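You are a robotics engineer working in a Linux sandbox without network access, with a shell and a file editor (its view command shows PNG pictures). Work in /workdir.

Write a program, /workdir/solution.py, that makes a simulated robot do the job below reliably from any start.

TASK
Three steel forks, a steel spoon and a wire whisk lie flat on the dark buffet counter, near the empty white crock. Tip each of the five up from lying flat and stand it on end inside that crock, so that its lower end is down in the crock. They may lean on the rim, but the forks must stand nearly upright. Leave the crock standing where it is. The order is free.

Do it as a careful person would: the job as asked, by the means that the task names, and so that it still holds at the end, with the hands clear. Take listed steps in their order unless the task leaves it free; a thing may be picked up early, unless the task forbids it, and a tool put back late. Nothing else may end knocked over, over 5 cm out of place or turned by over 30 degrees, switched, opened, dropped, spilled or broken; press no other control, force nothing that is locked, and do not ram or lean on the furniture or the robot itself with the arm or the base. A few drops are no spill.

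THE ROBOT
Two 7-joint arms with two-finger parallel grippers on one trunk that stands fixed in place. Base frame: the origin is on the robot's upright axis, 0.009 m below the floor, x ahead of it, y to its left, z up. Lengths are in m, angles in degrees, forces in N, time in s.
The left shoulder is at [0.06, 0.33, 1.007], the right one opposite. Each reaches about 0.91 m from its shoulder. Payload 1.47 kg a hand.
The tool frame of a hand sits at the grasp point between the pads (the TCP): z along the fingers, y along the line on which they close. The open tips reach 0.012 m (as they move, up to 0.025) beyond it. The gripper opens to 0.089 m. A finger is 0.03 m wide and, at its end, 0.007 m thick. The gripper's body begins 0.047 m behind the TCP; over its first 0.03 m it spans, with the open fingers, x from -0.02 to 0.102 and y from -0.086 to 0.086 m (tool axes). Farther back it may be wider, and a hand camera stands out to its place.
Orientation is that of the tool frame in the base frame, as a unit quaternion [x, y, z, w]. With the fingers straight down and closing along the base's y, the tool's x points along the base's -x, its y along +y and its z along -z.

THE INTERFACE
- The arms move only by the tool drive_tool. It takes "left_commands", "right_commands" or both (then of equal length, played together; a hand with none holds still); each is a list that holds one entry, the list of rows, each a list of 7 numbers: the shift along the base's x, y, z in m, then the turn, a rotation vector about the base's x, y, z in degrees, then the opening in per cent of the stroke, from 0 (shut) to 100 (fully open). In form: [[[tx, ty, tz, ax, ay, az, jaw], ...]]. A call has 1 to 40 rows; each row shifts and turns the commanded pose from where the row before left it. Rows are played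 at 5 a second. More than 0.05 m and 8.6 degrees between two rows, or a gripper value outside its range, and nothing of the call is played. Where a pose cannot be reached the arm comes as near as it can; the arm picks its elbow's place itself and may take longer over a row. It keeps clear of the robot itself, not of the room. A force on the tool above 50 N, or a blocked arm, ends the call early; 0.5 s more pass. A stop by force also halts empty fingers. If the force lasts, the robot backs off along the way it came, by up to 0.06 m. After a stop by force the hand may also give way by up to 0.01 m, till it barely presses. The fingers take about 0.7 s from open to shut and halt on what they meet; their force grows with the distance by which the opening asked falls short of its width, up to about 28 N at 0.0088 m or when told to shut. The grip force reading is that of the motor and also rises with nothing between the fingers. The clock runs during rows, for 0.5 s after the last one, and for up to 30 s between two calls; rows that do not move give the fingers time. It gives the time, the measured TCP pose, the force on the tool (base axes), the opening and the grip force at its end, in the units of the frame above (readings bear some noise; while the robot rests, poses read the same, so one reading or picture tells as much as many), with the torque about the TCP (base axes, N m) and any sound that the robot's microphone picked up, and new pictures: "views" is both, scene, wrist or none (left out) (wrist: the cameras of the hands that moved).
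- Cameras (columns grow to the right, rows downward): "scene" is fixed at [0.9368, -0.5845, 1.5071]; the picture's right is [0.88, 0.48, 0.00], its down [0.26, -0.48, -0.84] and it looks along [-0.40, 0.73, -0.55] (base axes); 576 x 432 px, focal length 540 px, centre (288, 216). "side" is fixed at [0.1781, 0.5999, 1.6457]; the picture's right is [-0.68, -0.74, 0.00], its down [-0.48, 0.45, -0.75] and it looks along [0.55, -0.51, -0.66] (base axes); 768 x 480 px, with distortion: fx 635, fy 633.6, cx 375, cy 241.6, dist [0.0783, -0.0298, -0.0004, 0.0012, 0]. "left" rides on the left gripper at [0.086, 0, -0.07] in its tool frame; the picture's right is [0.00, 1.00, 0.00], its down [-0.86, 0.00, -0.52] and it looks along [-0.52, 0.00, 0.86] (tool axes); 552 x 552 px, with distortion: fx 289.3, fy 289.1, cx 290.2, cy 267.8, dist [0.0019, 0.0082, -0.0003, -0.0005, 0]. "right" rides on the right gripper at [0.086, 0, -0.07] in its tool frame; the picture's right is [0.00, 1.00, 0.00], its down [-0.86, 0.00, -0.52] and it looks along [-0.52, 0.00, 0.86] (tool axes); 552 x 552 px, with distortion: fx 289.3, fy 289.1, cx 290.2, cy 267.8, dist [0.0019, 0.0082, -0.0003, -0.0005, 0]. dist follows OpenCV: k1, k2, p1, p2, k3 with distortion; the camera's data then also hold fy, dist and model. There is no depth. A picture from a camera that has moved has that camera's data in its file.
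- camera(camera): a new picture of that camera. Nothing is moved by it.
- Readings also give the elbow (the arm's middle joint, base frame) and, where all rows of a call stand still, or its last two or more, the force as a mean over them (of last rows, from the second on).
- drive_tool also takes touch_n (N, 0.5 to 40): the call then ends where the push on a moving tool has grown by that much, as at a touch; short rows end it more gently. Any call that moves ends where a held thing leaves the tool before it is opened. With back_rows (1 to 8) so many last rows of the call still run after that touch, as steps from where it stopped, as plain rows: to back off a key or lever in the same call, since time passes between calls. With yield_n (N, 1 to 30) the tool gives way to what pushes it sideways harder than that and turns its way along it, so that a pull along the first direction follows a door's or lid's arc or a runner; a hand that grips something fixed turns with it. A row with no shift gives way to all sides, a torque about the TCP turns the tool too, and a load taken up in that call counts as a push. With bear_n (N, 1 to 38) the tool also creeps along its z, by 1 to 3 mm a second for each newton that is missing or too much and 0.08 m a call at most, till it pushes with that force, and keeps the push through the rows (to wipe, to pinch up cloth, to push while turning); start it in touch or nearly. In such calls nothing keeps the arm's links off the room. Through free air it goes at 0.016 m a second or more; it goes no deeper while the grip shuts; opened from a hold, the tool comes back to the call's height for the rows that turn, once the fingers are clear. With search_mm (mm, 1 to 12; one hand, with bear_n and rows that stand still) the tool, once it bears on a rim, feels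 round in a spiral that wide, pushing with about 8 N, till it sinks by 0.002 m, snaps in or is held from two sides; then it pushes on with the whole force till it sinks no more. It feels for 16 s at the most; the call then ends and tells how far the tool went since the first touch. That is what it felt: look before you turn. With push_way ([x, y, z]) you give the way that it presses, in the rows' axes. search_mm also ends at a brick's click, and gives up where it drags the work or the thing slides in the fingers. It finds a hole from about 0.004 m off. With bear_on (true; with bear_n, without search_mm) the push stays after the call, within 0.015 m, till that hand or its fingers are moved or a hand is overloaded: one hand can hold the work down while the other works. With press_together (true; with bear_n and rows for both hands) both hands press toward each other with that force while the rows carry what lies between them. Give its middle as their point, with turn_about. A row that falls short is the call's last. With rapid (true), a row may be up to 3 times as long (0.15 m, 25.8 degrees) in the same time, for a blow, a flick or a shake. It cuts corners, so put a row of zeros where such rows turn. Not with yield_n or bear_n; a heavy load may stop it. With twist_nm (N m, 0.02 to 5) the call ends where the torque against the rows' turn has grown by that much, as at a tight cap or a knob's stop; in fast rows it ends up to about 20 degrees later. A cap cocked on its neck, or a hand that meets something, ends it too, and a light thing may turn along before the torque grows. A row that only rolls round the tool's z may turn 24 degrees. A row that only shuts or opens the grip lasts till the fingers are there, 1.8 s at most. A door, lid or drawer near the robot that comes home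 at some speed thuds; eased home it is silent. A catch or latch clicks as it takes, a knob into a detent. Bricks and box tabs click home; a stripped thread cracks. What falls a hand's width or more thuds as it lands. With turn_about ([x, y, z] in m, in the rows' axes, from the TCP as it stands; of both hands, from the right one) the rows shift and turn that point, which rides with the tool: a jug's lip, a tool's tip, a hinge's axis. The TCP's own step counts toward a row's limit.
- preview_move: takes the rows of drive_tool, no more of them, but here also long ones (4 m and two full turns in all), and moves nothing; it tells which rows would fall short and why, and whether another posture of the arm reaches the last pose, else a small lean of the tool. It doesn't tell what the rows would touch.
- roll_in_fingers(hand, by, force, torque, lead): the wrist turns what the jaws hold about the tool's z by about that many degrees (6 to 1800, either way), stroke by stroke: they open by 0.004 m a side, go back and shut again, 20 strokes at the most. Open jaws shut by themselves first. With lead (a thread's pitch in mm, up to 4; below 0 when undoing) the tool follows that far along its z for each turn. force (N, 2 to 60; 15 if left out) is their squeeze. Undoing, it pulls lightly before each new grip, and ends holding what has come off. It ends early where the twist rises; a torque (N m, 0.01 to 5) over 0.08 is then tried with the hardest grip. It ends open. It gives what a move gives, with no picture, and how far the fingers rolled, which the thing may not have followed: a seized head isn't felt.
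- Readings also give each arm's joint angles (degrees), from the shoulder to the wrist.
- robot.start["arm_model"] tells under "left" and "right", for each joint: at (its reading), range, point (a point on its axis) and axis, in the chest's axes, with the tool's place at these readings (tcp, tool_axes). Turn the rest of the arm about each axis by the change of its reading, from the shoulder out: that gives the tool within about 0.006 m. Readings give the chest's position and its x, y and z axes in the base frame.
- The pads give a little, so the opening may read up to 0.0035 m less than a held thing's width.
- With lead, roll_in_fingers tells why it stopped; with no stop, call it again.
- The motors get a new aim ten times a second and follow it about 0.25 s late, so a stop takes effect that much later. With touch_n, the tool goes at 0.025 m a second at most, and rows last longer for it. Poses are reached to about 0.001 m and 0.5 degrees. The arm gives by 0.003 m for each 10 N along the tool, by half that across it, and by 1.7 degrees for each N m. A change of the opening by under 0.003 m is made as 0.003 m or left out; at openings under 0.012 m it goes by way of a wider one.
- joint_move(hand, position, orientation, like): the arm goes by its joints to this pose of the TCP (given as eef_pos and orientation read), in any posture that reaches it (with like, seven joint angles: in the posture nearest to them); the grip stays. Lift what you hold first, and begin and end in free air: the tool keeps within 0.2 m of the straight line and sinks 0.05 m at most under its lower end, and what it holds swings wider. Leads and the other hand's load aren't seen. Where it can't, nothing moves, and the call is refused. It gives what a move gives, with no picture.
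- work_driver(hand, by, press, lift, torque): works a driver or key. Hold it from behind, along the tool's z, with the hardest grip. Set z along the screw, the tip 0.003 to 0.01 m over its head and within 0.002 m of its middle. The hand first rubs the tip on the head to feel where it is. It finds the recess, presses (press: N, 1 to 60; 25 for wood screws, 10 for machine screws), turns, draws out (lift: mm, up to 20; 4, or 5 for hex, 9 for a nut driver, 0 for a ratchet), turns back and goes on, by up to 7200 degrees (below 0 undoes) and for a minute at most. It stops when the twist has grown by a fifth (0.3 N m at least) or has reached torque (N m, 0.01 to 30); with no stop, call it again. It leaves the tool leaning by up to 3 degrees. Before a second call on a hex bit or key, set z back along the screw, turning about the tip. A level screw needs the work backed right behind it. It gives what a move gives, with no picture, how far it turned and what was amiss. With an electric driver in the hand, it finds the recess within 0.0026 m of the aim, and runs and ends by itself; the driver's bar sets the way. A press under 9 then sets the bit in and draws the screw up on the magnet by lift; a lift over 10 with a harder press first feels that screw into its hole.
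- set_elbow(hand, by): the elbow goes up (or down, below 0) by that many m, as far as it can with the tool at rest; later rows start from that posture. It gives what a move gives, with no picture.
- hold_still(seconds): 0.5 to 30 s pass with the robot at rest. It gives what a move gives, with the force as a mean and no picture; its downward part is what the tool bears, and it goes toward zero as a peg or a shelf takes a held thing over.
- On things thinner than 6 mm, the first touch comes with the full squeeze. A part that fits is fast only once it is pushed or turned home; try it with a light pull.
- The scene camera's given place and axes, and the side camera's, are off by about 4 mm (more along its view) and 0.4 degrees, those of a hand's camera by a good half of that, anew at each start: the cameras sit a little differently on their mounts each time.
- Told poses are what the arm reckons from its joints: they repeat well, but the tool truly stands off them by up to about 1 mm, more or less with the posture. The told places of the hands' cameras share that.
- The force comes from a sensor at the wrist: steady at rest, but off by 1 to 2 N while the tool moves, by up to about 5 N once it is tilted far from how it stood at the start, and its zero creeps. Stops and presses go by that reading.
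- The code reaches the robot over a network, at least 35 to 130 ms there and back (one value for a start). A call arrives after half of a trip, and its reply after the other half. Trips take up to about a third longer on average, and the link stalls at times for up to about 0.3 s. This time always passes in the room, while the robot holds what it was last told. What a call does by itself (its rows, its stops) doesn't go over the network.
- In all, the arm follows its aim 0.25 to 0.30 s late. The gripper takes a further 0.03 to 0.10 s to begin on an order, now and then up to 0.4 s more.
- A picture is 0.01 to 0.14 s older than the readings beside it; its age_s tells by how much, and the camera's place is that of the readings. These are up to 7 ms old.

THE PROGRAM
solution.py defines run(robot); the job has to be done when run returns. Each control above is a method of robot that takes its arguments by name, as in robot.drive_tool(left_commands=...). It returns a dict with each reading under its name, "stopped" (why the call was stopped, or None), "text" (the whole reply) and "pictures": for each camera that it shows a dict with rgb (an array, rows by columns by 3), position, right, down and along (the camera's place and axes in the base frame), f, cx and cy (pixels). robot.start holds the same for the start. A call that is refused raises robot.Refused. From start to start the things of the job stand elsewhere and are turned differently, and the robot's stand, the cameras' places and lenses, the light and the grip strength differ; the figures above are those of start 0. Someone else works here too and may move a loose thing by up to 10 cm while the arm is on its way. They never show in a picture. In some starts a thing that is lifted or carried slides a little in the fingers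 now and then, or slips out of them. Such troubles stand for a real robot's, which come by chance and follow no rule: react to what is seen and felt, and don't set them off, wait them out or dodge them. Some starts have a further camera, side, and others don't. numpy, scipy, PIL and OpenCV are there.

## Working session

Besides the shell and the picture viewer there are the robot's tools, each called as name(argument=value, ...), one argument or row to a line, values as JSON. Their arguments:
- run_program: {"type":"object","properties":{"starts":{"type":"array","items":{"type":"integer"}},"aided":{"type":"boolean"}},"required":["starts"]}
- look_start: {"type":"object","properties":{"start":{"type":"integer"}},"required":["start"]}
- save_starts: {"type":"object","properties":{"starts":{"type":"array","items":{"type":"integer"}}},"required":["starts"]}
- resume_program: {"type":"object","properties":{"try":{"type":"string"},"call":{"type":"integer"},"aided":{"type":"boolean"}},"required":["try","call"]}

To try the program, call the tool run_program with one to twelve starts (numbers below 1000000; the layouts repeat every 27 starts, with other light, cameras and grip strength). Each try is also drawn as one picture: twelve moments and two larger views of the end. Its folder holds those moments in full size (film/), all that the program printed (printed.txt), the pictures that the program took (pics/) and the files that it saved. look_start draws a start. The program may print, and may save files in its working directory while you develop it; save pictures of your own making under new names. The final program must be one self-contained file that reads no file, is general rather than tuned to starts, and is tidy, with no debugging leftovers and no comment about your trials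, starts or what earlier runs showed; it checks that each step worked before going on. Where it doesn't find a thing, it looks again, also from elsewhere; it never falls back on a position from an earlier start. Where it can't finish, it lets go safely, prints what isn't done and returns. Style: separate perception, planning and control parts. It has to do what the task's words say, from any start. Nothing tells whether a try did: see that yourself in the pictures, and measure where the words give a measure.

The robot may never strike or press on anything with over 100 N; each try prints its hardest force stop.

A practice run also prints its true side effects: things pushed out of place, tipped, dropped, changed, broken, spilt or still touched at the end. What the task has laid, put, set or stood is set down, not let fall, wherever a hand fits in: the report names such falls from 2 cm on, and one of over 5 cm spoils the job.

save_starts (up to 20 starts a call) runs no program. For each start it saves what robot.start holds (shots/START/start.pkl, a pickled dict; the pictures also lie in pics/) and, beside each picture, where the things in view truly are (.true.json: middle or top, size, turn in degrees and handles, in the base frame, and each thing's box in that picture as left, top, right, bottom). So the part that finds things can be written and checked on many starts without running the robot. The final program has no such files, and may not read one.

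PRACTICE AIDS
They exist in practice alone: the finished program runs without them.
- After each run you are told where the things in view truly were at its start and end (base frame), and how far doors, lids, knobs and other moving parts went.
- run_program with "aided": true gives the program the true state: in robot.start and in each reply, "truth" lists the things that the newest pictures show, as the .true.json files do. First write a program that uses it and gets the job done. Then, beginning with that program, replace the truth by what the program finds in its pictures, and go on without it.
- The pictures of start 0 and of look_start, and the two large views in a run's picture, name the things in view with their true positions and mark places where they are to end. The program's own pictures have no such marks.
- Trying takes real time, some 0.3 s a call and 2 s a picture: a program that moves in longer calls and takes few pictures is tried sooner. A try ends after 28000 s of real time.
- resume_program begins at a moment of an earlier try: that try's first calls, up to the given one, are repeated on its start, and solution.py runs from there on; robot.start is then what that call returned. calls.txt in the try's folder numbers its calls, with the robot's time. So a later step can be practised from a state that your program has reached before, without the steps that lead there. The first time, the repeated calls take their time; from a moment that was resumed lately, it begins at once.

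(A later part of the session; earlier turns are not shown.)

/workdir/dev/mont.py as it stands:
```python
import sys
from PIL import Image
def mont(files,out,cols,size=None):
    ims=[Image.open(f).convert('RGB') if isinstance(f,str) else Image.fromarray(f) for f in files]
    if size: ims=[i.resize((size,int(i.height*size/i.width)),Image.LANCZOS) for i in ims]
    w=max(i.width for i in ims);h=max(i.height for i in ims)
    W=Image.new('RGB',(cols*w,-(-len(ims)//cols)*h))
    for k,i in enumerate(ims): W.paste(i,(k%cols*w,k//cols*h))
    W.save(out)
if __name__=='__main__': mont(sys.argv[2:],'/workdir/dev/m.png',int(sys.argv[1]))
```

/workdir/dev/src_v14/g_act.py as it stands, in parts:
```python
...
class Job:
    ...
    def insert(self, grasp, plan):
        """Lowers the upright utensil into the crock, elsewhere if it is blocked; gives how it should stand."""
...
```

run_program(
  starts=[1200,1201,1202,1203,1204,1205,1206,1207,1208,1209,1210,1211],
)

```text
start 1200: the program ran to its end; ended at 603 s after 300 calls; force stops 0; side effects: none; picture: runs/064_start1200/film.png
truly, at the start (base frame, m): fork middle [0.639, 0.063, 0.859], turned 175.0 degrees; fork middle [0.649, 0.137, 0.859], turned -3.0 degrees; fork middle [0.652, 0.207, 0.859], turned -3.0 degrees; spoon middle [0.732, 0.007, 0.859], turned -5.0 degrees; cutlery crock middle [0.828, 0.129, 0.92], turned -3.0 degrees; whisk middle [0.715, 0.343, 0.879], turned 37.0 degrees
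truly, at the end (base frame, m): fork middle [0.787, 0.136, 0.941], turned -16.0 degrees; fork middle [0.801, 0.102, 0.94], turned 36.0 degrees; fork middle [0.818, 0.168, 0.941], turned -73.0 degrees; spoon middle [0.85, 0.097, 0.94], turned 130.0 degrees; cutlery crock middle [0.828, 0.129, 0.92], turned -3.0 degrees; whisk middle [0.857, 0.158, 1.001], turned 34.0 degrees; serving tongs middle [0.589, -0.305, 0.895], turned -89.0 degrees; bread loaf middle [0.684, -0.403, 0.916], turned -90.0 degrees; bread loaf middle [0.692, -0.227, 0.916], turned -90.0 degrees; butter portion middle [0.907, -0.525, 1.199], turned -93.0 degrees; bread board middle [0.638, -0.313, 0.866], turned -89.0 degrees; peanut butter portion middle [0.907, -0.585, 1.2], turned -91.0 degrees
truly, parts that move: milk jug lid turns from 0 (shut) to 85 (open) degrees: -0 at the start, -0 to -0 on the way, -0 at the end; cereal cabinet drawer slides from 0 (shut) to 400 (open) mm: 75.9 at the start, 75.9 to 75.9 on the way, 75.9 at the end; cereal-side toaster cancel button slides from 0 (shut) to 2 (open) mm: -0 at the start, -0 to -0 on the way, -0 at the end; cereal-side toaster browning dial turns from 0 (shut) to 250 (open) degrees: 100 at the start, 100 to 100 on the way, 100 at the end; granola dispenser knob turns from 0 (shut) to 360 (open) degrees: -0 at the start, -0 to -0 on the way, -0 at the end; oat rings dispenser knob turns from 0 (shut) to 360 (open) degrees: -0 at the start, -0 to -0 on the way, -0 at the end; corn flakes dispenser knob turns from 0 (shut) to 360 (open) degrees: -0 at the start, -0 to -0 on the way, -0 at the end; cereal-side toaster lever slides from 0 (shut) to 76 (open) mm: -0 at the start, -0 to -0 on the way, -0 at the end
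Looking again: the spoon did not come up with the fingers
Looking again: stopped in row 18 (left hand): the held thing left the tool; the commanded pose is now the measured one
Looking again: stopped in row 1 (left hand): the held thing left the tool; the commanded pose is now the measured one
All five stand in the crock

start 1201: the program ran to its end; ended at 495 s after 237 calls; force stops 0; side effects: none; picture: runs/064_start1201/film.png
truly, at the start (base frame, m): fork middle [0.657, 0.102, 0.847], turned -3.0 degrees; fork middle [0.661, 0.172, 0.847], turned -3.0 degrees; fork middle [0.688, 0.244, 0.847], turned -177.0 degrees; spoon middle [0.712, 0.001, 0.847], turned 127.0 degrees; cutlery crock middle [0.841, 0.161, 0.908], turned -3.0 degrees; whisk middle [0.71, 0.368, 0.866], turned -28.0 degrees; serving tongs middle [0.595, -0.269, 0.883], turned -89.0 degrees; bread loaf middle [0.7, -0.193, 0.904], turned -90.0 degrees
truly, at the end (base frame, m): fork middle [0.825, 0.201, 0.929], turned -62.0 degrees; fork middle [0.812, 0.131, 0.93], turned 39.0 degrees; fork middle [0.799, 0.169, 0.93], turned -12.0 degrees; spoon middle [0.859, 0.133, 0.926], turned 125.0 degrees; cutlery crock middle [0.841, 0.161, 0.908], turned -3.0 degrees; whisk middle [0.876, 0.191, 0.988], turned 16.0 degrees; serving tongs middle [0.595, -0.269, 0.883], turned -89.0 degrees; bread loaf middle [0.689, -0.368, 0.904], turned -90.0 degrees; bread loaf middle [0.7, -0.193, 0.904], turned -90.0 degrees; bread board middle [0.644, -0.278, 0.854], turned -89.0 degrees
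truly, parts that move: milk jug lid turns from 0 (shut) to 85 (open) degrees: -0 at the start, -0 to -0 on the way, -0 at the end; cereal-side toaster cancel button slides from 0 (shut) to 2 (open) mm: -0 at the start, -0 to -0 on the way, -0 at the end; cereal-side toaster browning dial turns from 0 (shut) to 250 (open) degrees: 100 at the start, 100 to 100 on the way, 100 at the end; oat rings dispenser knob turns from 0 (shut) to 360 (open) degrees: -0 at the start, -0 to -0 on the way, -0 at the end; granola dispenser knob turns from 0 (shut) to 360 (open) degrees: -0 at the start, -0 to -0 on the way, -0 at the end; corn flakes dispenser knob turns from 0 (shut) to 360 (open) degrees: -0 at the start, -0 to -0 on the way, -0 at the end; cereal cabinet drawer slides from 0 (shut) to 400 (open) mm: 0 at the start, 0 to 0 on the way, 0 at the end; cereal-side toaster lever slides from 0 (shut) to 76 (open) mm: -0 at the start, -0 to -0 on the way, -0 at the end
Looking again: the whisk is no longer where it was
All five stand in the crock

start 1202: the program ran to its end; ended at 549 s after 266 calls; force stops 0; side effects: none; picture: runs/064_start1202/film.png
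truly, at the start (base frame, m): fork middle [0.549, -0.459, 0.856], turned -50.0 degrees; crock top [0.693, -0.474, 0.855], turned -51.0 degrees; fork middle [0.58, -0.333, 0.855], turned -51.0 degrees; fork middle [0.635, -0.289, 0.855], turned -51.0 degrees; spoon middle [0.432, -0.46, 0.856], turned -24.0 degrees; cutlery crock middle [0.693, -0.474, 0.916], turned -51.0 degrees; whisk middle [0.801, -0.262, 0.875], turned -24.0 degrees; bread loaf middle [0.336, -0.607, 0.913], turned -138.0 degrees; serving tongs middle [0.209, -0.581, 0.892], turned -137.0 degrees; cereal-side toaster cancel button middle [0.439, -0.685, 0.887], slid to -0.0 (shut 0.0, open 0.002); bread board middle [0.236, -0.623, 0.863], turned -137.0 degrees; cereal-side toaster browning dial middle [0.39, -0.719, 0.887], turned to 100.0 degrees (shut 0.0, open 250.0)
truly, at the end (base frame, m): fork middle [0.681, -0.435, 0.938], turned -68.0 degrees; fork middle [0.659, -0.495, 0.938], turned 6.0 degrees; fork middle [0.654, -0.464, 0.938], turned -36.0 degrees; spoon middle [0.716, -0.503, 0.936], turned 126.0 degrees; cutlery crock middle [0.693, -0.474, 0.916], turned -51.0 degrees; whisk middle [0.727, -0.456, 0.999], turned 46.0 degrees; apple middle [1.037, 0.08, 1.07], turned -77.0 degrees
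truly, parts that move: cereal-side toaster cancel button slides from 0 (shut) to 2 (open) mm: -0 at the start, -0 to -0 on the way, -0 at the end; cereal-side toaster browning dial turns from 0 (shut) to 250 (open) degrees: 100 at the start, 100 to 100 on the way, 100 at the end; milk jug lid turns from 0 (shut) to 85 (open) degrees: -0 at the start, -0 to -0 on the way, -0 at the end; granola dispenser knob turns from 0 (shut) to 360 (open) degrees: -0 at the start, -0 to -0 on the way, -0 at the end; oat rings dispenser knob turns from 0 (shut) to 360 (open) degrees: -0 at the start, -0 to -0 on the way, -0 at the end; cereal cabinet drawer slides from 0 (shut) to 400 (open) mm: 0 at the start, 0 to 0 on the way, 0 at the end; cereal-side toaster lever slides from 0 (shut) to 76 (open) mm: -0 at the start, -0 to -0 on the way, -0 at the end; granola dispenser lid turns from 0 (shut) to 88 (open) degrees: -0 at the start, -0 to -0 on the way, -0 at the end
Looking again: the whisk is no longer where it was
All five stand in the crock

start 1203: the program ran to its end; ended at 699 s after 331 calls; force stops 0; side effects: none; picture: runs/064_start1203/film.png
truly, at the start (base frame, m): fork middle [0.649, 0.203, 0.863], turned 12.0 degrees; fork middle [0.576, 0.29, 0.863], turned 6.0 degrees; fork middle [0.569, 0.36, 0.863], turned 6.0 degrees; spoon middle [0.59, 0.131, 0.863], turned 6.0 degrees; cutlery crock middle [0.755, 0.309, 0.924], turned 6.0 degrees; whisk middle [0.623, 0.518, 0.883], turned 32.0 degrees; cream cheese portion middle [0.599, -0.491, 0.891], turned -175.0 degrees; cream cheese portion middle [0.587, -0.452, 0.871], turned -129.0 degrees; cream cheese portion middle [0.58, -0.512, 0.871], turned -108.0 degrees; cream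 cheese portion middle [0.651, -0.455, 0.891], turned 85.0 degrees; cream cheese portion middle [0.642, -0.428, 0.871], turned 149.0 degrees; steel buffet bowl middle [0.635, -0.488, 0.884], turned -105.0 degrees; cream cheese portion middle [0.635, -0.488, 0.871], turned -78.0 degrees; cream cheese portion middle [0.656, -0.517, 0.891], turned 58.0 degrees; cream cheese portion middle [0.629, -0.547, 0.871], turned 114.0 degrees
truly, at the end (base frame, m): fork middle [0.713, 0.309, 0.946], turned -14.0 degrees; fork middle [0.73, 0.274, 0.946], turned 49.0 degrees; fork middle [0.734, 0.342, 0.945], turned -51.0 degrees; spoon middle [0.783, 0.282, 0.944], turned 138.0 degrees; cutlery crock middle [0.755, 0.308, 0.924], turned 5.0 degrees; whisk middle [0.781, 0.343, 1.005], turned 35.0 degrees; bread loaf middle [0.69, -0.239, 0.921], turned -81.0 degrees; serving tongs middle [0.582, -0.156, 0.9], turned -80.0 degrees; bread loaf middle [0.672, -0.064, 0.921], turned -81.0 degrees; bread board middle [0.632, -0.156, 0.871], turned -80.0 degrees; butter portion middle [0.954, -0.323, 1.053], turned -87.0 degrees; cereal-side toaster browning dial middle [0.796, -0.079, 0.895], turned to 100.0 degrees (shut 0.0, open 250.0)
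truly, parts that move: cereal-side toaster browning dial turns from 0 (shut) to 250 (open) degrees: 100 at the start, 100 to 100 on the way, 100 at the end; milk jug lid turns from 0 (shut) to 85 (open) degrees: -0 at the start, -0 to -0 on the way, -0 at the end; cereal-side toaster cancel button slides from 0 (shut) to 2 (open) mm: -0 at the start, -0 to -0 on the way, -0 at the end; oat rings dispenser knob turns from 0 (shut) to 360 (open) degrees: -0 at the start, -0 to -0 on the way, 0 at the end; granola dispenser knob turns from 0 (shut) to 360 (open) degrees: -0 at the start, -0 to 0.2 on the way, 0.2 at the end; corn flakes dispenser knob turns from 0 (shut) to 360 (open) degrees: -0 at the start, -0 to -0 on the way, -0 at the end; cereal cabinet drawer slides from 0 (shut) to 400 (open) mm: 0 at the start, 0 to 0 on the way, 0 at the end; cereal-side toaster lever slides from 0 (shut) to 76 (open) mm: -0 at the start, -0 to -0 on the way, -0 at the end
Looking again: stopped in row 9 (left hand): the held thing left the tool; the commanded pose is now the measured one
Looking again: the fingers came down on something
Looking again: stopped in row 10 (left hand): the held thing left the tool; the commanded pose is now the measured one
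All five stand in the crock

start 1204: the program ran to its end; ended at 446 s after 231 calls; force stops 0; side effects: none; picture: runs/064_start1204/film.png
truly, at the start (base frame, m): fork middle [0.631, 0.235, 0.861], turned -168.0 degrees; fork middle [0.606, 0.288, 0.86], turned 6.0 degrees; fork middle [0.598, 0.357, 0.86], turned 6.0 degrees; spoon middle [0.656, 0.12, 0.861], turned -168.0 degrees; cutlery crock middle [0.785, 0.308, 0.922], turned 6.0 degrees; whisk middle [0.655, 0.508, 0.881], turned 39.0 degrees
truly, at the end (base frame, m): fork middle [0.761, 0.343, 0.943], turned -52.0 degrees; fork middle [0.764, 0.273, 0.943], turned 49.0 degrees; fork middle [0.741, 0.304, 0.944], turned -17.0 degrees; spoon middle [0.809, 0.28, 0.941], turned 139.0 degrees; cutlery crock middle [0.785, 0.308, 0.922], turned 6.0 degrees; whisk middle [0.811, 0.339, 1.004], turned 26.0 degrees; serving tongs middle [0.617, -0.158, 0.897], turned -80.0 degrees; bread loaf middle [0.726, -0.24, 0.918], turned -81.0 degrees; bread loaf middle [0.706, -0.065, 0.918], turned -81.0 degrees; bread board middle [0.667, -0.158, 0.868], turned -80.0 degrees
truly, parts that move: milk jug lid turns from 0 (shut) to 85 (open) degrees: -0 at the start, -0 to -0 on the way, -0 at the end; cereal cabinet drawer slides from 0 (shut) to 400 (open) mm: 38.6 at the start, 38.6 to 38.6 on the way, 38.6 at the end; cereal-side toaster cancel button slides from 0 (shut) to 2 (open) mm: -0 at the start, -0 to -0 on the way, -0 at the end; cereal-side toaster browning dial turns from 0 (shut) to 250 (open) degrees: 100 at the start, 100 to 100 on the way, 100 at the end; oat rings dispenser knob turns from 0 (shut) to 360 (open) degrees: -0 at the start, -0 to -0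 on the way, -0 at the end; granola dispenser knob turns from 0 (shut) to 360 (open) degrees: -0 at the start, -0 to -0 on the way, -0 at the end; corn flakes dispenser knob turns from 0 (shut) to 360 (open) degrees: -0 at the start, -0 to -0 on the way, -0 at the end; cereal-side toaster lever slides from 0 (shut) to 76 (open) mm: -0 at the start, -0 to -0 on the way, -0 at the end
All five stand in the crock

start 1205: the program ran to its end; ended at 484 s after 246 calls; force stops 0; side effects: none; picture: runs/064_start1205/film.png
truly, at the start (base frame, m): fork middle [0.638, 0.213, 0.859], turned 8.0 degrees; fork middle [0.579, 0.292, 0.859], turned 6.0 degrees; fork middle [0.572, 0.361, 0.859], turned 6.0 degrees; spoon middle [0.653, 0.092, 0.859], turned -178.0 degrees; cutlery crock middle [0.758, 0.31, 0.92], turned 6.0 degrees; whisk middle [0.641, 0.481, 0.879], turned 162.0 degrees
truly, at the end (base frame, m): fork middle [0.732, 0.343, 0.942], turned -51.0 degrees; fork middle [0.734, 0.277, 0.941], turned 50.0 degrees; fork middle [0.714, 0.309, 0.942], turned -13.0 degrees; spoon middle [0.784, 0.283, 0.939], turned 140.0 degrees; cutlery crock middle [0.758, 0.31, 0.92], turned 6.0 degrees; whisk middle [0.787, 0.335, 1.001], turned 21.0 degrees; butter portion middle [0.931, -0.325, 1.199], turned -85.0 degrees; bread loaf middle [0.692, -0.237, 0.916], turned -81.0 degrees; serving tongs middle [0.584, -0.154, 0.895], turned -80.0 degrees; bread loaf middle [0.675, -0.062, 0.916], turned -81.0 degrees; peanut butter portion middle [0.94, -0.385, 1.2], turned -83.0 degrees; bread board middle [0.634, -0.155, 0.866], turned -80.0 degrees; butter portion middle [0.993, -0.321, 1.199], turned -87.0 degrees; cream cheese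 portion middle [0.943, -0.445, 1.202], turned -85.0 degrees; butter portion middle [0.956, -0.322, 1.049], turned -87.0 degrees; cereal-side toaster browning dial middle [0.798, -0.078, 0.89], turned to 100.0 degrees (shut 0.0, open 250.0)
truly, parts that move: milk jug lid turns from 0 (shut) to 85 (open) degrees: -0 at the start, -0 to -0 on the way, -0 at the end; cereal-side toaster browning dial turns from 0 (shut) to 250 (open) degrees: 100 at the start, 100 to 100 on the way, 100 at the end; cereal-side toaster cancel button slides from 0 (shut) to 2 (open) mm: -0 at the start, -0 to -0 on the way, -0 at the end; oat rings dispenser knob turns from 0 (shut) to 360 (open) degrees: -0 at the start, -0 to -0 on the way, -0 at the end; granola dispenser knob turns from 0 (shut) to 360 (open) degrees: -0 at the start, -0 to -0 on the way, -0 at the end; corn flakes dispenser knob turns from 0 (shut) to 360 (open) degrees: -0 at the start, -0 to -0 on the way, -0 at the end; cereal cabinet drawer slides from 0 (shut) to 400 (open) mm: 0 at the start, 0 to 0 on the way, 0 at the end; cereal-side toaster lever slides from 0 (shut) to 76 (open) mm: -0 at the start, -0 to -0 on the way, -0 at the end
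Looking again: the fork is no longer where it was
All five stand in the crock

start 1206: the program ran to its end; ended at 441 s after 232 calls; force stops 0; side effects: none; picture: runs/064_start1206/film.png
truly, at the start (base frame, m): fork middle [0.6, 0.21, 0.853], turned 4.0 degrees; fork middle [0.605, 0.27, 0.854], turned 174.0 degrees; fork middle [0.618, 0.33, 0.854], turned -1.0 degrees; spoon middle [0.64, 0.086, 0.854], turned 6.0 degrees; cutlery crock middle [0.775, 0.293, 0.914], turned 4.0 degrees; whisk middle [0.648, 0.498, 0.873], turned 9.0 degrees
truly, at the end (base frame, m): fork middle [0.754, 0.33, 0.936], turned -53.0 degrees; fork middle [0.75, 0.26, 0.936], turned 47.0 degrees; fork middle [0.733, 0.295, 0.936], turned -15.0 degrees; spoon middle [0.802, 0.266, 0.934], turned 134.0 degrees; cutlery crock middle [0.775, 0.293, 0.914], turned 4.0 degrees; whisk middle [0.801, 0.323, 0.997], turned 32.0 degrees; bread loaf middle [0.692, -0.252, 0.911], turned -83.0 degrees; serving tongs middle [0.586, -0.166, 0.89], turned -82.0 degrees; bread loaf middle [0.68, -0.077, 0.911], turned -83.0 degrees; bread board middle [0.636, -0.168, 0.861], turned -82.0 degrees
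truly, parts that move: milk jug lid turns from 0 (shut) to 85 (open) degrees: -0 at the start, -0 to -0 on the way, -0 at the end; cereal-side toaster cancel button slides from 0 (shut) to 2 (open) mm: -0 at the start, -0 to -0 on the way, -0 at the end; cereal-side toaster browning dial turns from 0 (shut) to 250 (open) degrees: 100 at the start, 100 to 100 on the way, 100 at the end; oat rings dispenser knob turns from 0 (shut) to 360 (open) degrees: -0 at the start, -0 to -0 on the way, -0 at the end; granola dispenser knob turns from 0 (shut) to 360 (open) degrees: -0 at the start, -0 to -0 on the way, -0 at the end; cereal cabinet drawer slides from 0 (shut) to 400 (open) mm: 0 at the start, 0 to 0 on the way, 0 at the end; corn flakes dispenser knob turns from 0 (shut) to 360 (open) degrees: -0 at the start, -0 to -0 on the way, -0 at the end; cereal-side toaster lever slides from 0 (shut) to 76 (open) mm: -0 at the start, -0 to -0 on the way, -0 at the end
All five stand in the crock

start 1207: the program ran to its end; ended at 490 s after 248 calls; force stops 0; side effects: none; picture: runs/064_start1207/film.png
truly, at the start (base frame, m): fork middle [0.585, 0.119, 0.857], turned 6.0 degrees; fork middle [0.578, 0.188, 0.857], turned 6.0 degrees; fork middle [0.566, 0.297, 0.857], turned 2.0 degrees; spoon middle [0.682, -0.001, 0.857], turned -16.0 degrees; cutlery crock middle [0.757, 0.206, 0.918], turned 6.0 degrees; whisk middle [0.611, 0.362, 0.876], turned 6.0 degrees
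truly, at the end (base frame, m): fork middle [0.743, 0.246, 0.94], turned -64.0 degrees; fork middle [0.728, 0.177, 0.939], turned 39.0 degrees; fork middle [0.719, 0.215, 0.939], turned -32.0 degrees; spoon middle [0.779, 0.176, 0.938], turned 127.0 degrees; cutlery crock middle [0.757, 0.206, 0.918], turned 6.0 degrees; whisk middle [0.784, 0.24, 0.999], turned 45.0 degrees; serving tongs middle [0.584, -0.258, 0.893], turned -80.0 degrees; bread loaf middle [0.692, -0.341, 0.914], turned -81.0 degrees; bread loaf middle [0.675, -0.166, 0.914], turned -81.0 degrees; bread board middle [0.634, -0.258, 0.864], turned -80.0 degrees; butter portion middle [0.931, -0.429, 1.197], turned -85.0 degrees
truly, parts that move: milk jug lid turns from 0 (shut) to 85 (open) degrees: -0 at the start, -0 to -0 on the way, -0 at the end; cereal-side toaster cancel button slides from 0 (shut) to 2 (open) mm: -0 at the start, -0 to -0 on the way, -0 at the end; cereal-side toaster browning dial turns from 0 (shut) to 250 (open) degrees: 100 at the start, 100 to 100 on the way, 100 at the end; granola dispenser knob turns from 0 (shut) to 360 (open) degrees: -0 at the start, -0 to -0 on the way, -0 at the end; oat rings dispenser knob turns from 0 (shut) to 360 (open) degrees: -0 at the start, -0 to -0 on the way, -0 at the end; cereal cabinet drawer slides from 0 (shut) to 400 (open) mm: 0 at the start, 0 to 0 on the way, 0 at the end; corn flakes dispenser knob turns from 0 (shut) to 360 (open) degrees: -0 at the start, -0 to -0 on the way, -0 at the end; cereal-side toaster lever slides from 0 (shut) to 76 (open) mm: -0 at the start, -0 to -0 on the way, -0 at the end
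Looking again: the spoon did not come up with the fingers
All five stand in the crock

start 1208: the program ran to its end; ended at 435 s after 230 calls; force stops 0; side effects: none; picture: runs/064_start1208/film.png
truly, at the start (base frame, m): fork middle [0.602, 0.2, 0.854], turned 6.0 degrees; fork middle [0.595, 0.27, 0.854], turned 6.0 degrees; fork middle [0.587, 0.339, 0.854], turned 6.0 degrees; spoon middle [0.693, 0.111, 0.855], turned -35.0 degrees; cutlery crock middle [0.773, 0.29, 0.916], turned 6.0 degrees; whisk middle [0.649, 0.479, 0.875], turned -161.0 degrees
truly, at the end (base frame, m): fork middle [0.749, 0.323, 0.937], turned -53.0 degrees; fork middle [0.751, 0.254, 0.938], turned 48.0 degrees; fork middle [0.731, 0.287, 0.937], turned -12.0 degrees; spoon middle [0.798, 0.26, 0.936], turned 132.0 degrees; cutlery crock middle [0.773, 0.29, 0.916], turned 7.0 degrees; whisk middle [0.8, 0.317, 0.998], turned 43.0 degrees; serving tongs middle [0.605, -0.176, 0.891], turned -80.0 degrees; bread loaf middle [0.715, -0.258, 0.912], turned -81.0 degrees; butter portion middle [0.955, -0.343, 1.195], turned -84.0 degrees; bread loaf middle [0.695, -0.083, 0.912], turned -81.0 degrees; bread board middle [0.655, -0.176, 0.862], turned -80.0 degrees; peanut butter portion middle [0.964, -0.403, 1.196], turned -82.0 degrees; butter portion middle [1.016, -0.337, 1.195], turned -86.0 degrees
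truly, parts that move: milk jug lid turns from 0 (shut) to 85 (open) degrees: -0 at the start, -0 to -0 on the way, -0 at the end; cereal-side toaster cancel button slides from 0 (shut) to 2 (open) mm: -0 at the start, -0 to -0 on the way, -0 at the end; cereal-side toaster browning dial turns from 0 (shut) to 250 (open) degrees: 100 at the start, 100 to 100 on the way, 100 at the end; oat rings dispenser knob turns from 0 (shut) to 360 (open) degrees: -0 at the start, -0 to -0 on the way, -0 at the end; granola dispenser knob turns from 0 (shut) to 360 (open) degrees: -0 at the start, -0 to -0 on the way, -0 at the end; corn flakes dispenser knob turns from 0 (shut) to 360 (open) degrees: -0 at the start, -0 to -0 on the way, -0 at the end; cereal cabinet drawer slides from 0 (shut) to 400 (open) mm: 0 at the start, 0 to 0 on the way, 0 at the end; cereal-side toaster lever slides from 0 (shut) to 76 (open) mm: -0 at the start, -0 to -0 on the way, -0 at the end
All five stand in the crock

start 1209: the program ran to its end; ended at 550 s after 268 calls; force stops 0; side effects: none; picture: runs/064_start1209/film.png
truly, at the start (base frame, m): fork middle [0.631, 0.053, 0.861], turned -4.0 degrees; crock top [0.815, 0.11, 0.861], turned -4.0 degrees; fork middle [0.628, 0.132, 0.861], turned 170.0 degrees; fork middle [0.64, 0.236, 0.861], turned 143.0 degrees; spoon middle [0.622, -0.037, 0.861], turned -4.0 degrees; cutlery crock middle [0.815, 0.11, 0.922], turned -4.0 degrees; whisk middle [0.698, 0.393, 0.881], turned 160.0 degrees
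truly, at the end (base frame, m): fork middle [0.803, 0.149, 0.943], turned -70.0 degrees; crock top [0.815, 0.11, 0.861], turned -3.0 degrees; fork middle [0.784, 0.082, 0.944], turned 34.0 degrees; fork middle [0.779, 0.12, 0.942], turned -20.0 degrees; spoon middle [0.834, 0.076, 0.942], turned 119.0 degrees; cutlery crock middle [0.815, 0.11, 0.922], turned -3.0 degrees; whisk middle [0.859, 0.135, 1.003], turned 61.0 degrees; serving tongs middle [0.565, -0.317, 0.898], turned -90.0 degrees; bread loaf middle [0.657, -0.418, 0.919], turned -91.0 degrees; bread loaf middle [0.67, -0.243, 0.919], turned -91.0 degrees; butter portion middle [0.878, -0.545, 1.201], turned -95.0 degrees; bread board middle [0.614, -0.327, 0.869], turned -90.0 degrees; peanut butter portion middle [0.876, -0.606, 1.202], turned -93.0 degrees
truly, parts that move: milk jug lid turns from 0 (shut) to 85 (open) degrees: -0 at the start, -0 to -0 on the way, -0 at the end; cereal-side toaster cancel button slides from 0 (shut) to 2 (open) mm: -0 at the start, -0 to -0 on the way, -0 at the end; cereal-side toaster browning dial turns from 0 (shut) to 250 (open) degrees: 100 at the start, 100 to 100 on the way, 100 at the end; granola dispenser knob turns from 0 (shut) to 360 (open) degrees: -0 at the start, -0 to -0 on the way, -0 at the end; oat rings dispenser knob turns from 0 (shut) to 360 (open) degrees: -0 at the start, -0 to -0 on the way, -0 at the end; cereal cabinet drawer slides from 0 (shut) to 400 (open) mm: 0 at the start, 0 to 0 on the way, 0 at the end; corn flakes dispenser knob turns from 0 (shut) to 360 (open) degrees: -0 at the start, -0 to -0 on the way, -0 at the end; cereal-side toaster lever slides from 0 (shut) to 76 (open) mm: -0 at the start, -0 to -0 on the way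, -0 at the end
Looking again: the whisk is no longer where it was
All five stand in the crock

start 1210: the program ran to its end; ended at 445 s after 224 calls; force stops 0; side effects: none; picture: runs/064_start1210/film.png
truly, at the start (base frame, m): fork middle [0.647, 0.053, 0.851], turned 172.0 degrees; fork middle [0.645, 0.116, 0.851], turned -5.0 degrees; fork middle [0.695, 0.212, 0.851], turned -175.0 degrees; spoon middle [0.737, -0.032, 0.851], turned 11.0 degrees; cutlery crock middle [0.825, 0.1, 0.912], turned -5.0 degrees; whisk middle [0.7, 0.341, 0.87], turned -8.0 degrees
truly, at the end (base frame, m): fork middle [0.816, 0.141, 0.934], turned -66.0 degrees; fork middle [0.795, 0.073, 0.933], turned 37.0 degrees; fork middle [0.786, 0.112, 0.934], turned -17.0 degrees; spoon middle [0.845, 0.068, 0.932], turned 116.0 degrees; cutlery crock middle [0.825, 0.1, 0.912], turned -5.0 degrees; whisk middle [0.859, 0.12, 0.994], turned 3.0 degrees; serving tongs middle [0.567, -0.323, 0.887], turned -91.0 degrees; bread loaf middle [0.657, -0.426, 0.908], turned -92.0 degrees; bread loaf middle [0.673, -0.25, 0.908], turned -92.0 degrees; bread board middle [0.615, -0.334, 0.858], turned -91.0 degrees
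truly, parts that move: milk jug lid turns from 0 (shut) to 85 (open) degrees: -0 at the start, -0 to -0 on the way, -0 at the end; cereal-side toaster cancel button slides from 0 (shut) to 2 (open) mm: -0 at the start, -0 to -0 on the way, -0 at the end; cereal-side toaster browning dial turns from 0 (shut) to 250 (open) degrees: 100 at the start, 100 to 100 on the way, 100 at the end; granola dispenser knob turns from 0 (shut) to 360 (open) degrees: -0 at the start, -0 to -0 on the way, -0 at the end; oat rings dispenser knob turns from 0 (shut) to 360 (open) degrees: -0 at the start, -0 to -0 on the way, -0 at the end; cereal cabinet drawer slides from 0 (shut) to 400 (open) mm: 0 at the start, 0 to 0 on the way, 0 at the end; corn flakes dispenser knob turns from 0 (shut) to 360 (open) degrees: -0 at the start, -0 to -0 on the way, -0 at the end; cereal-side toaster lever slides from 0 (shut) to 76 (open) mm: -0 at the start, -0 to -0 on the way, -0 at the end
All five stand in the crock

start 1211: the program ran to its end; ended at 535 s after 269 calls; force stops 0; side effects: none; picture: runs/064_start1211/film.png
truly, at the start (base frame, m): fork middle [0.609, 0.062, 0.848], turned -8.0 degrees; fork middle [0.618, 0.155, 0.849], turned -1.0 degrees; fork middle [0.622, 0.201, 0.849], turned 176.0 degrees; spoon middle [0.648, -0.052, 0.849], turned -173.0 degrees; cutlery crock middle [0.799, 0.152, 0.91], turned -1.0 degrees; whisk middle [0.671, 0.311, 0.868], turned -1.0 degrees
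truly, at the end (base frame, m): fork middle [0.779, 0.19, 0.932], turned -65.0 degrees; fork middle [0.764, 0.125, 0.932], turned 38.0 degrees; fork middle [0.757, 0.162, 0.932], turned -19.0 degrees; spoon middle [0.814, 0.121, 0.929], turned 121.0 degrees; cutlery crock middle [0.799, 0.152, 0.91], turned -1.0 degrees; whisk middle [0.83, 0.181, 0.991], turned 19.0 degrees; serving tongs middle [0.572, -0.289, 0.885], turned -87.0 degrees; bread loaf middle [0.67, -0.384, 0.906], turned -88.0 degrees; bread loaf middle [0.673, -0.208, 0.906], turned -88.0 degrees; butter portion middle [0.898, -0.499, 1.189], turned -91.0 degrees; bread board middle [0.622, -0.295, 0.856], turned -87.0 degrees
truly, parts that move: milk jug lid turns from 0 (shut) to 85 (open) degrees: -0 at the start, -0 to -0 on the way, -0 at the end; cereal-side toaster cancel button slides from 0 (shut) to 2 (open) mm: -0 at the start, -0 to -0 on the way, -0 at the end; cereal-side toaster browning dial turns from 0 (shut) to 250 (open) degrees: 100 at the start, 100 to 100 on the way, 100 at the end; granola dispenser knob turns from 0 (shut) to 360 (open) degrees: -0 at the start, -0 to -0 on the way, -0 at the end; oat rings dispenser knob turns from 0 (shut) to 360 (open) degrees: -0 at the start, -0 to -0 on the way, -0 at the end; cereal cabinet drawer slides from 0 (shut) to 400 (open) mm: 0 at the start, 0 to 0 on the way, 0 at the end; corn flakes dispenser knob turns from 0 (shut) to 360 (open) degrees: -0 at the start, -0 to -0 on the way, -0 at the end; cereal-side toaster lever slides from 0 (shut) to 76 (open) mm: -0 at the start, -0 to -0 on the way, -0 at the end
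Looking again: stopped in row 21 (left hand): the held thing left the tool; the commanded pose is now the measured one
All five stand in the crock
```

View /workdir/runs/064_start1203/film.png

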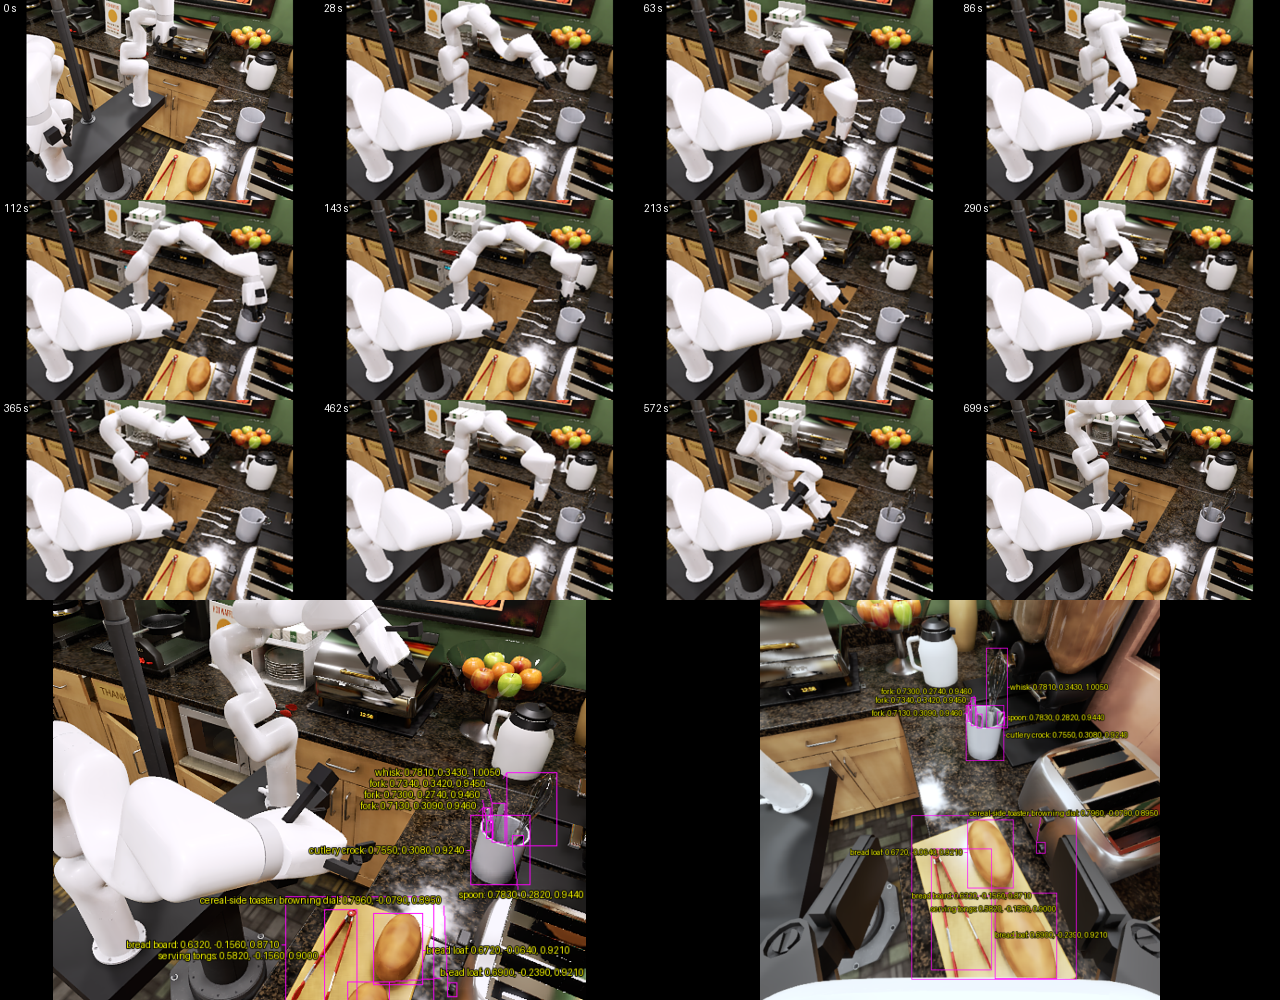

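```bash
cd /workdir && d=runs/064_start1203; echo $(ls $d/pics | grep png | sed 's/.png//; s/_left/l/; s/_right/r/' | tr '\n' ' '); awk '{printf "%s:%d%s ", $1,$2,substr($4,1,1)}' $d/calls.txt
```

```text
000l 000r 000_scene 000_side 002l 005r 007r 010l 012l 014l 017l 018r 021l 023l 030l 050l 059l 062r 063l 078l 080l 084l 092l 099l 101l 104l 106l 107r 110l 112l 114l 116l 117r 121l 130l 132l 134l 137l 138r 141l 143l 145l 147l 148r 152l 167l 169l 172l 174l 175r 179l 190l 192l 194l 196l 197r 202l 209l 212r 214l 217r 218l 230l 232l 238l 254l 261l 264r 265l 276l 278l 284l 299l 307l 310r 311l 323l 326l 331l 347l 354l 357r 358l 370l 372l
1:3j 2:3d 3:8j 4:8d 5:11j 6:12d 7:13j 8:14d 9:16j 10:16d 11:18j 12:19d 13:21j 14:21d 15:22d 16:27j 17:28d 18:32j 19:33d 20:52d 21:52p 22:55d 23:57d 24:58d 25:60d 26:63d 27:65d 28:66d 29:67d 30:68p 31:69d 32:71d 33:72d 34:74d 35:74p 36:77d 37:78d 38:80d 39:81d 40:83d 41:84d 42:86d 43:87d 44:87p 45:92d 46:93d 47:94p 48:96d 49:97d 50:98d 51:104d 52:109d 53:109d 54:112d 55:114d 56:115d 57:119d 58:123j 59:125d 60:126d 61:130j 62:131d 63:131p 64:135d 65:136d 66:137d 67:141d 68:142d 69:143d 70:144p 71:147d 72:148d 73:148p 74:151d 75:152j 76:154j 77:155d 78:156d 79:158j 80:158d 81:160j 82:161d 83:162j 84:163d 85:164d 86:183j 87:184d 88:185j 89:186d 90:188j 91:189d 92:190j 93:191d 94:192d 95:213p 96:217d 97:218d 98:220d 99:223d 100:224d 101:226j 102:228j 103:230j 104:232d 105:233d 106:235j 107:236d 108:237j 109:238d 110:240j 111:241d 112:241d 113:261j 114:261d 115:263j 116:264d 117:266j 118:267d 119:269j 120:269d 121:270d 122:289p 123:295d 124:295d 125:297d 126:301d 127:302d 128:303d 129:304d 130:307d 131:307p 132:309d 133:311d 134:313d 135:314d 136:317j 137:319d 138:320d 139:322j 140:322d 141:324j 142:325d 143:326j 144:327d 145:328d 146:346p 147:350d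 148:350d 149:352d 150:356d 151:357d 152:358d 153:358p 154:361d 155:364j 156:364j 157:367d 158:368d 159:369j 160:370d 161:372j 162:373d 163:374j 164:375d 165:376d 166:395d 167:395p 168:399d 169:400d 170:404d 171:404d 172:406d 173:407d 174:408p 175:411d 176:412d 177:412p 178:415d 179:416d 180:417d 181:419p 182:420d 183:421d 184:422d 185:429d 186:434d 187:435d 188:438d 189:441d 190:443d 191:446d 192:448j 193:449j 194:450d 195:451d 196:454j 197:455d 198:458d 199:458p 200:462d 201:463d 202:464d 203:467d 204:469d 205:472d 206:473d 207:474d 208:474p 209:476d 210:478d 211:479d 212:481d 213:481p 214:484d 215:485d 216:487d 217:488d 218:489d 219:491d 220:492d 221:493d 222:494p 223:499d 224:500d 225:501p 226:503d 227:504d 228:505d 229:512d 230:515d 231:516d 232:518d 233:520d 234:521d 235:525d 236:529j 237:530d 238:531d 239:535j 240:536d 241:538d 242:538p 243:541d 244:543d 245:544d 246:546d 247:549d 248:551d 249:552d 250:554d 251:554p 252:556d 253:558d 254:560d 255:561d 256:562p 257:564d 258:566d 259:568d 260:568d 261:570d 262:572d 263:573d 264:575d 265:575p 266:580d 267:581d 268:581p 269:584d 270:585d 271:586d 272:593d 273:596d 274:597d 275:599d 276:601d 277:603d 278:606d 279:610j 280:611j 281:612d 282:613d 283:615j 284:616j 285:617d 286:619d 287:619p 288:622d 289:624d 290:625d 291:627d 292:630d 293:632d 294:633d 295:635d 296:635p 297:636d 298:638d 299:640d 300:641d 301:642p 302:644d 303:646d 304:647d 305:648d 306:650d 307:652d 308:653d 309:654d 310:655p 311:660d 312:661d 313:661p 314:664d 315:664d 316:665d 317:672d 318:675d 319:676d 320:678d 321:680d 322:682d 323:685d 324:687j 325:688j 326:690d 327:691d 328:695j 329:695d 330:698j 331:699j 
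```

```bash
cd /workdir && python - <<'E'
import sys; sys.path.insert(0,'/workdir/dev')
from mont import mont
d='/workdir/runs/064_start1203/pics/'
mont([d+n+'_left.png' for n in('092','099','112','121','152','179','192','372')],'/tmp/m.png',4,400)
E
```

```text
(no output)
```

View /tmp/m.png

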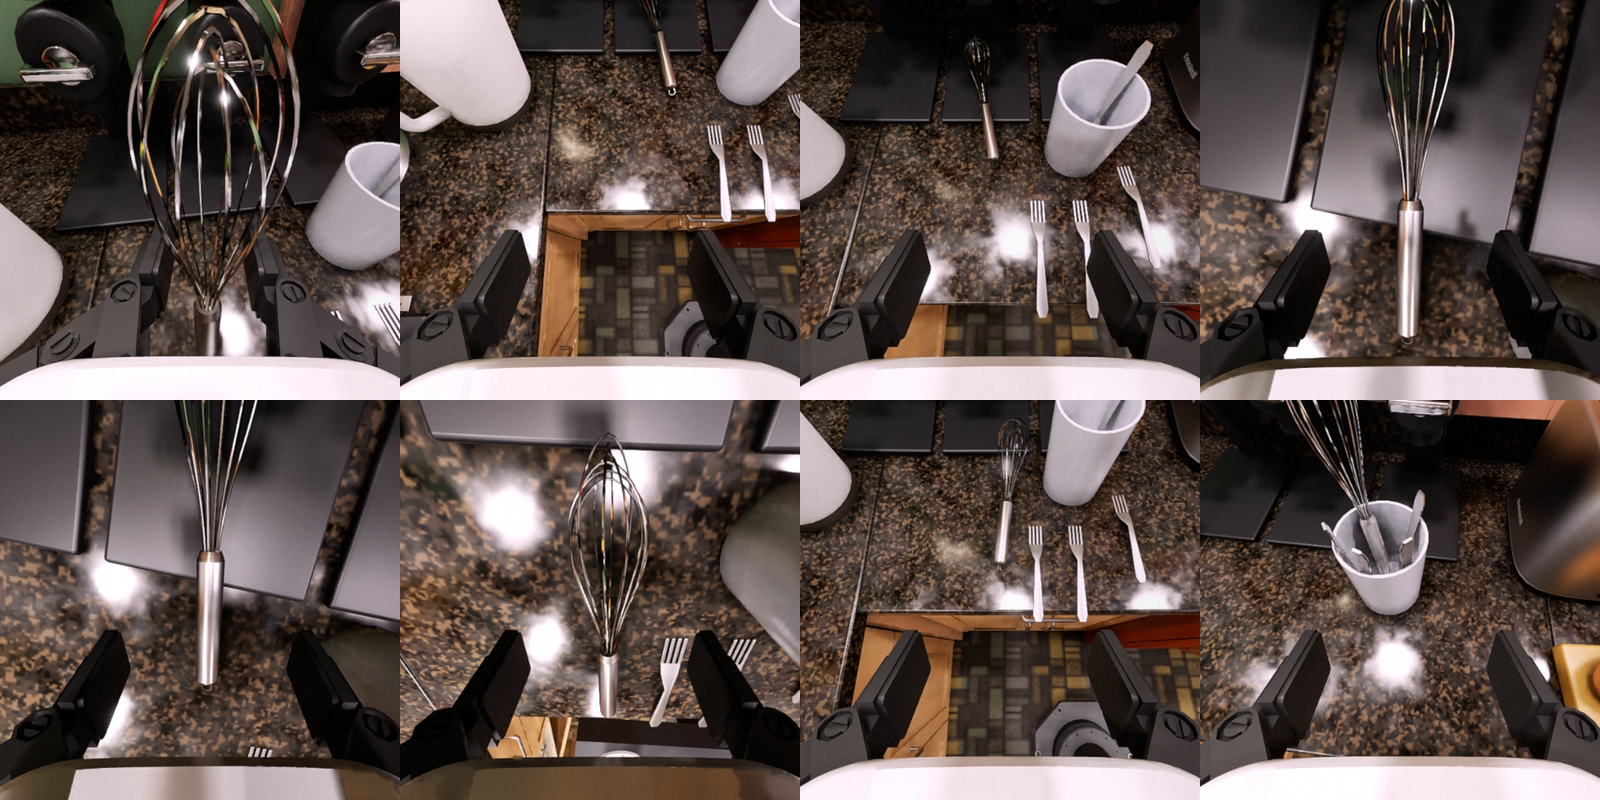

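```bash
cd /workdir && cmp solution.py dev/final_v14.py && echo same && cat > solution.py <<'E'
def run(robot):
    r=robot.hold_still(seconds=2)
    print(r['left_eef_pos'],r['left_orientation'])
E
```

```text
same
```

resume_program(
  try="064_start1203",
  call=78,
  aided=true,
)

```text
start 1203: the program ran to its end; ended at 159 s after 1 calls; force stops 0; side effects: none; picture: runs/065_start1203/film.png
truly, at the start (base frame, m): fork middle [0.649, 0.203, 0.863], turned 12.0 degrees; fork middle [0.576, 0.29, 0.863], turned 6.0 degrees; fork middle [0.569, 0.36, 0.863], turned 6.0 degrees; spoon middle [0.59, 0.131, 0.863], turned 6.0 degrees; cutlery crock middle [0.755, 0.309, 0.924], turned 6.0 degrees; whisk middle [0.623, 0.518, 0.883], turned 32.0 degrees; cream cheese portion middle [0.599, -0.491, 0.891], turned -175.0 degrees; cream cheese portion middle [0.587, -0.452, 0.871], turned -129.0 degrees; cream cheese portion middle [0.58, -0.512, 0.871], turned -108.0 degrees; cream cheese portion middle [0.651, -0.455, 0.891], turned 85.0 degrees; cream cheese portion middle [0.642, -0.428, 0.871], turned 149.0 degrees; steel buffet bowl middle [0.635, -0.488, 0.884], turned -105.0 degrees; cream cheese portion middle [0.635, -0.488, 0.871], turned -78.0 degrees; cream cheese portion middle [0.656, -0.517, 0.891], turned 58.0 degrees; cream cheese portion middle [0.629, -0.547, 0.871], turned 114.0 degrees
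truly, at the end (base frame, m): fork middle [0.649, 0.203, 0.863], turned 12.0 degrees; fork middle [0.576, 0.29, 0.863], turned 6.0 degrees; fork middle [0.569, 0.36, 0.863], turned 6.0 degrees; spoon middle [0.783, 0.282, 0.944], turned 138.0 degrees; cutlery crock middle [0.755, 0.308, 0.924], turned 5.0 degrees; whisk middle [0.841, 0.49, 0.884], turned 12.0 degrees; milk jug lid middle [0.678, 0.773, 1.078], turned to -0.0 degrees (shut 0.0, open 85.0); apple middle [0.479, 0.899, 1.078], turned -20.0 degrees; insulated milk jug middle [0.652, 0.785, 0.962], turned 156.0 degrees; bread loaf middle [0.69, -0.239, 0.921], turned -81.0 degrees; serving tongs middle [0.582, -0.156, 0.9], turned -80.0 degrees; bread loaf middle [0.672, -0.064, 0.921], turned -81.0 degrees; apple middle [0.566, 0.907, 1.078], turned 15.0 degrees; bread board middle [0.632, -0.156, 0.871], turned -80.0 degrees; orange middle [0.423, 0.968, 1.076]; butter portion middle [0.954, -0.323, 1.053], turned -87.0 degrees
truly, parts that move: cereal-side toaster browning dial turns from 0 (shut) to 250 (open) degrees: 100 at the start, 100 to 100 on the way, 100 at the end; milk jug lid turns from 0 (shut) to 85 (open) degrees: -0 at the start, -0 to -0 on the way, -0 at the end; oat rings dispenser knob turns from 0 (shut) to 360 (open) degrees: -0 at the start, -0 to -0 on the way, -0 at the end; granola dispenser knob turns from 0 (shut) to 360 (open) degrees: -0 at the start, -0 to 0.2 on the way, 0.2 at the end; corn flakes dispenser knob turns from 0 (shut) to 360 (open) degrees: -0 at the start, -0 to -0 on the way, -0 at the end; cereal cabinet drawer slides from 0 (shut) to 400 (open) mm: 0 at the start, 0 to 0 on the way, 0 at the end; cereal-side toaster lever slides from 0 (shut)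 to 76 (open) mm: -0 at the start, -0 to -0 on the way, -0 at the end; granola dispenser lid turns from 0 (shut) to 88 (open) degrees: -0 at the start, -0 to -0 on the way, -0 at the end
[0.415, 0.5314, 1.0776] [0.92, 0.045, 0.389, -0.019]
```

```bash
cd /workdir && cat > solution.py <<'E'
def run(robot):
    r=robot.camera(camera='left')
    for t in r.get('truth',[]):
        if 'knob' in t['name'] or t['name']=='whisk': print(t)
    print(robot.start['left_eef_pos'],robot.start['left_orientation'])
E
```

```text
(no output)
```

resume_program(
  try="064_start1203",
  call=72,
  aided=true,
)

```text
start 1203: the program ran to its end; ended at 149 s after 1 calls; force stops 0; side effects: whisk is still touched; picture: runs/066_start1203/film.png
truly, at the start (base frame, m): fork middle [0.649, 0.203, 0.863], turned 12.0 degrees; fork middle [0.576, 0.29, 0.863], turned 6.0 degrees; fork middle [0.569, 0.36, 0.863], turned 6.0 degrees; spoon middle [0.59, 0.131, 0.863], turned 6.0 degrees; cutlery crock middle [0.755, 0.309, 0.924], turned 6.0 degrees; whisk middle [0.623, 0.518, 0.883], turned 32.0 degrees; cream cheese portion middle [0.599, -0.491, 0.891], turned -175.0 degrees; cream cheese portion middle [0.587, -0.452, 0.871], turned -129.0 degrees; cream cheese portion middle [0.58, -0.512, 0.871], turned -108.0 degrees; cream cheese portion middle [0.651, -0.455, 0.891], turned 85.0 degrees; cream cheese portion middle [0.642, -0.428, 0.871], turned 149.0 degrees; steel buffet bowl middle [0.635, -0.488, 0.884], turned -105.0 degrees; cream cheese portion middle [0.635, -0.488, 0.871], turned -78.0 degrees; cream cheese portion middle [0.656, -0.517, 0.891], turned 58.0 degrees; cream cheese portion middle [0.629, -0.547, 0.871], turned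 114.0 degrees
truly, at the end (base frame, m): fork middle [0.649, 0.203, 0.863], turned 12.0 degrees; fork middle [0.576, 0.29, 0.863], turned 6.0 degrees; fork middle [0.569, 0.36, 0.863], turned 6.0 degrees; spoon middle [0.783, 0.282, 0.944], turned 137.0 degrees; cutlery crock middle [0.755, 0.309, 0.924], turned 6.0 degrees; whisk middle [0.637, 0.517, 1.007], turned -7.0 degrees; oat rings dispenser knob middle [0.882, 0.482, 1.056], turned to -0.0 degrees (shut 0.0, open 360.0); milk jug lid middle [0.678, 0.773, 1.078], turned to -0.0 degrees (shut 0.0, open 85.0); corn flakes dispenser knob middle [0.863, 0.671, 1.056], turned to -0.0 degrees (shut 0.0, open 360.0); insulated milk jug middle [0.652, 0.785, 0.962], turned 156.0 degrees; oat rings dispenser middle [0.923, 0.486, 1.112], turned -84.0 degrees; granola dispenser knob middle [0.902, 0.293, 1.056], turned to -0.0 degrees (shut 0.0, open 360.0); corn flakes dispenser middle [0.904, 0.675, 1.112], turned -84.0 degrees; bread loaf middle [0.69, -0.239, 0.921], turned -81.0 degrees; serving tongs middle [0.582, -0.156, 0.9], turned -80.0 degrees; bread loaf middle [0.672, -0.064, 0.921], turned -81.0 degrees
truly, parts that move: cereal-side toaster browning dial turns from 0 (shut) to 250 (open) degrees: 100 at the start, 100 to 100 on the way, 100 at the end; milk jug lid turns from 0 (shut) to 85 (open) degrees: -0 at the start, -0 to -0 on the way, -0 at the end; oat rings dispenser knob turns from 0 (shut) to 360 (open) degrees: -0 at the start, -0 to -0 on the way, -0 at the end; granola dispenser knob turns from 0 (shut) to 360 (open) degrees: -0 at the start, -0 to -0 on the way, -0 at the end; corn flakes dispenser knob turns from 0 (shut) to 360 (open) degrees: -0 at the start, -0 to -0 on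 the way, -0 at the end; cereal cabinet drawer slides from 0 (shut) to 400 (open) mm: 0 at the start, 0 to 0 on the way, 0 at the end; cereal-side toaster lever slides from 0 (shut) to 76 (open) mm: -0 at the start, -0 to -0 on the way, -0 at the end; granola dispenser lid turns from 0 (shut) to 88 (open) degrees: -0 at the start, -0 to -0 on the way, -0 at the end
{'name': 'whisk', 'centre': [0.637, 0.517, 1.007], 'size': [0.289, 0.056, 0.053], 'yaw': -7.0, 'tilt': 74, 'foot_top_z': [0.86, 1.153], 'handles': [[0.627, 0.518, 0.926]]}
{'name': 'oat rings dispenser knob', 'centre': [0.882, 0.482, 1.056], 'handles': [[0.874, 0.481, 1.056]], 'moves': 'turns', 'axis': [0.99, 0.1, 0.0], 'pivot': [0.948, 0.489, 1.056], 'now': -0.0, 'shut_open': [0.0, 360.0]}
{'name': 'corn flakes dispenser knob', 'centre': [0.863, 0.671, 1.056], 'handles': [[0.855, 0.671, 1.056]], 'moves': 'turns', 'axis': [0.99, 0.1, 0.0], 'pivot': [0.929, 0.678, 1.056], 'now': -0.0, 'shut_open': [0.0, 360.0]}
{'name': 'granola dispenser knob', 'centre': [0.902, 0.293, 1.056], 'handles': [[0.894, 0.292, 1.056]], 'moves': 'turns', 'axis': [0.99, 0.1, 0.0], 'pivot': [0.967, 0.3, 1.056], 'now': -0.0, 'shut_open': [0.0, 360.0]}
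[0.6422, 0.5165, 1.0454] [0.815, -0.012, 0.579, 0.006]
```

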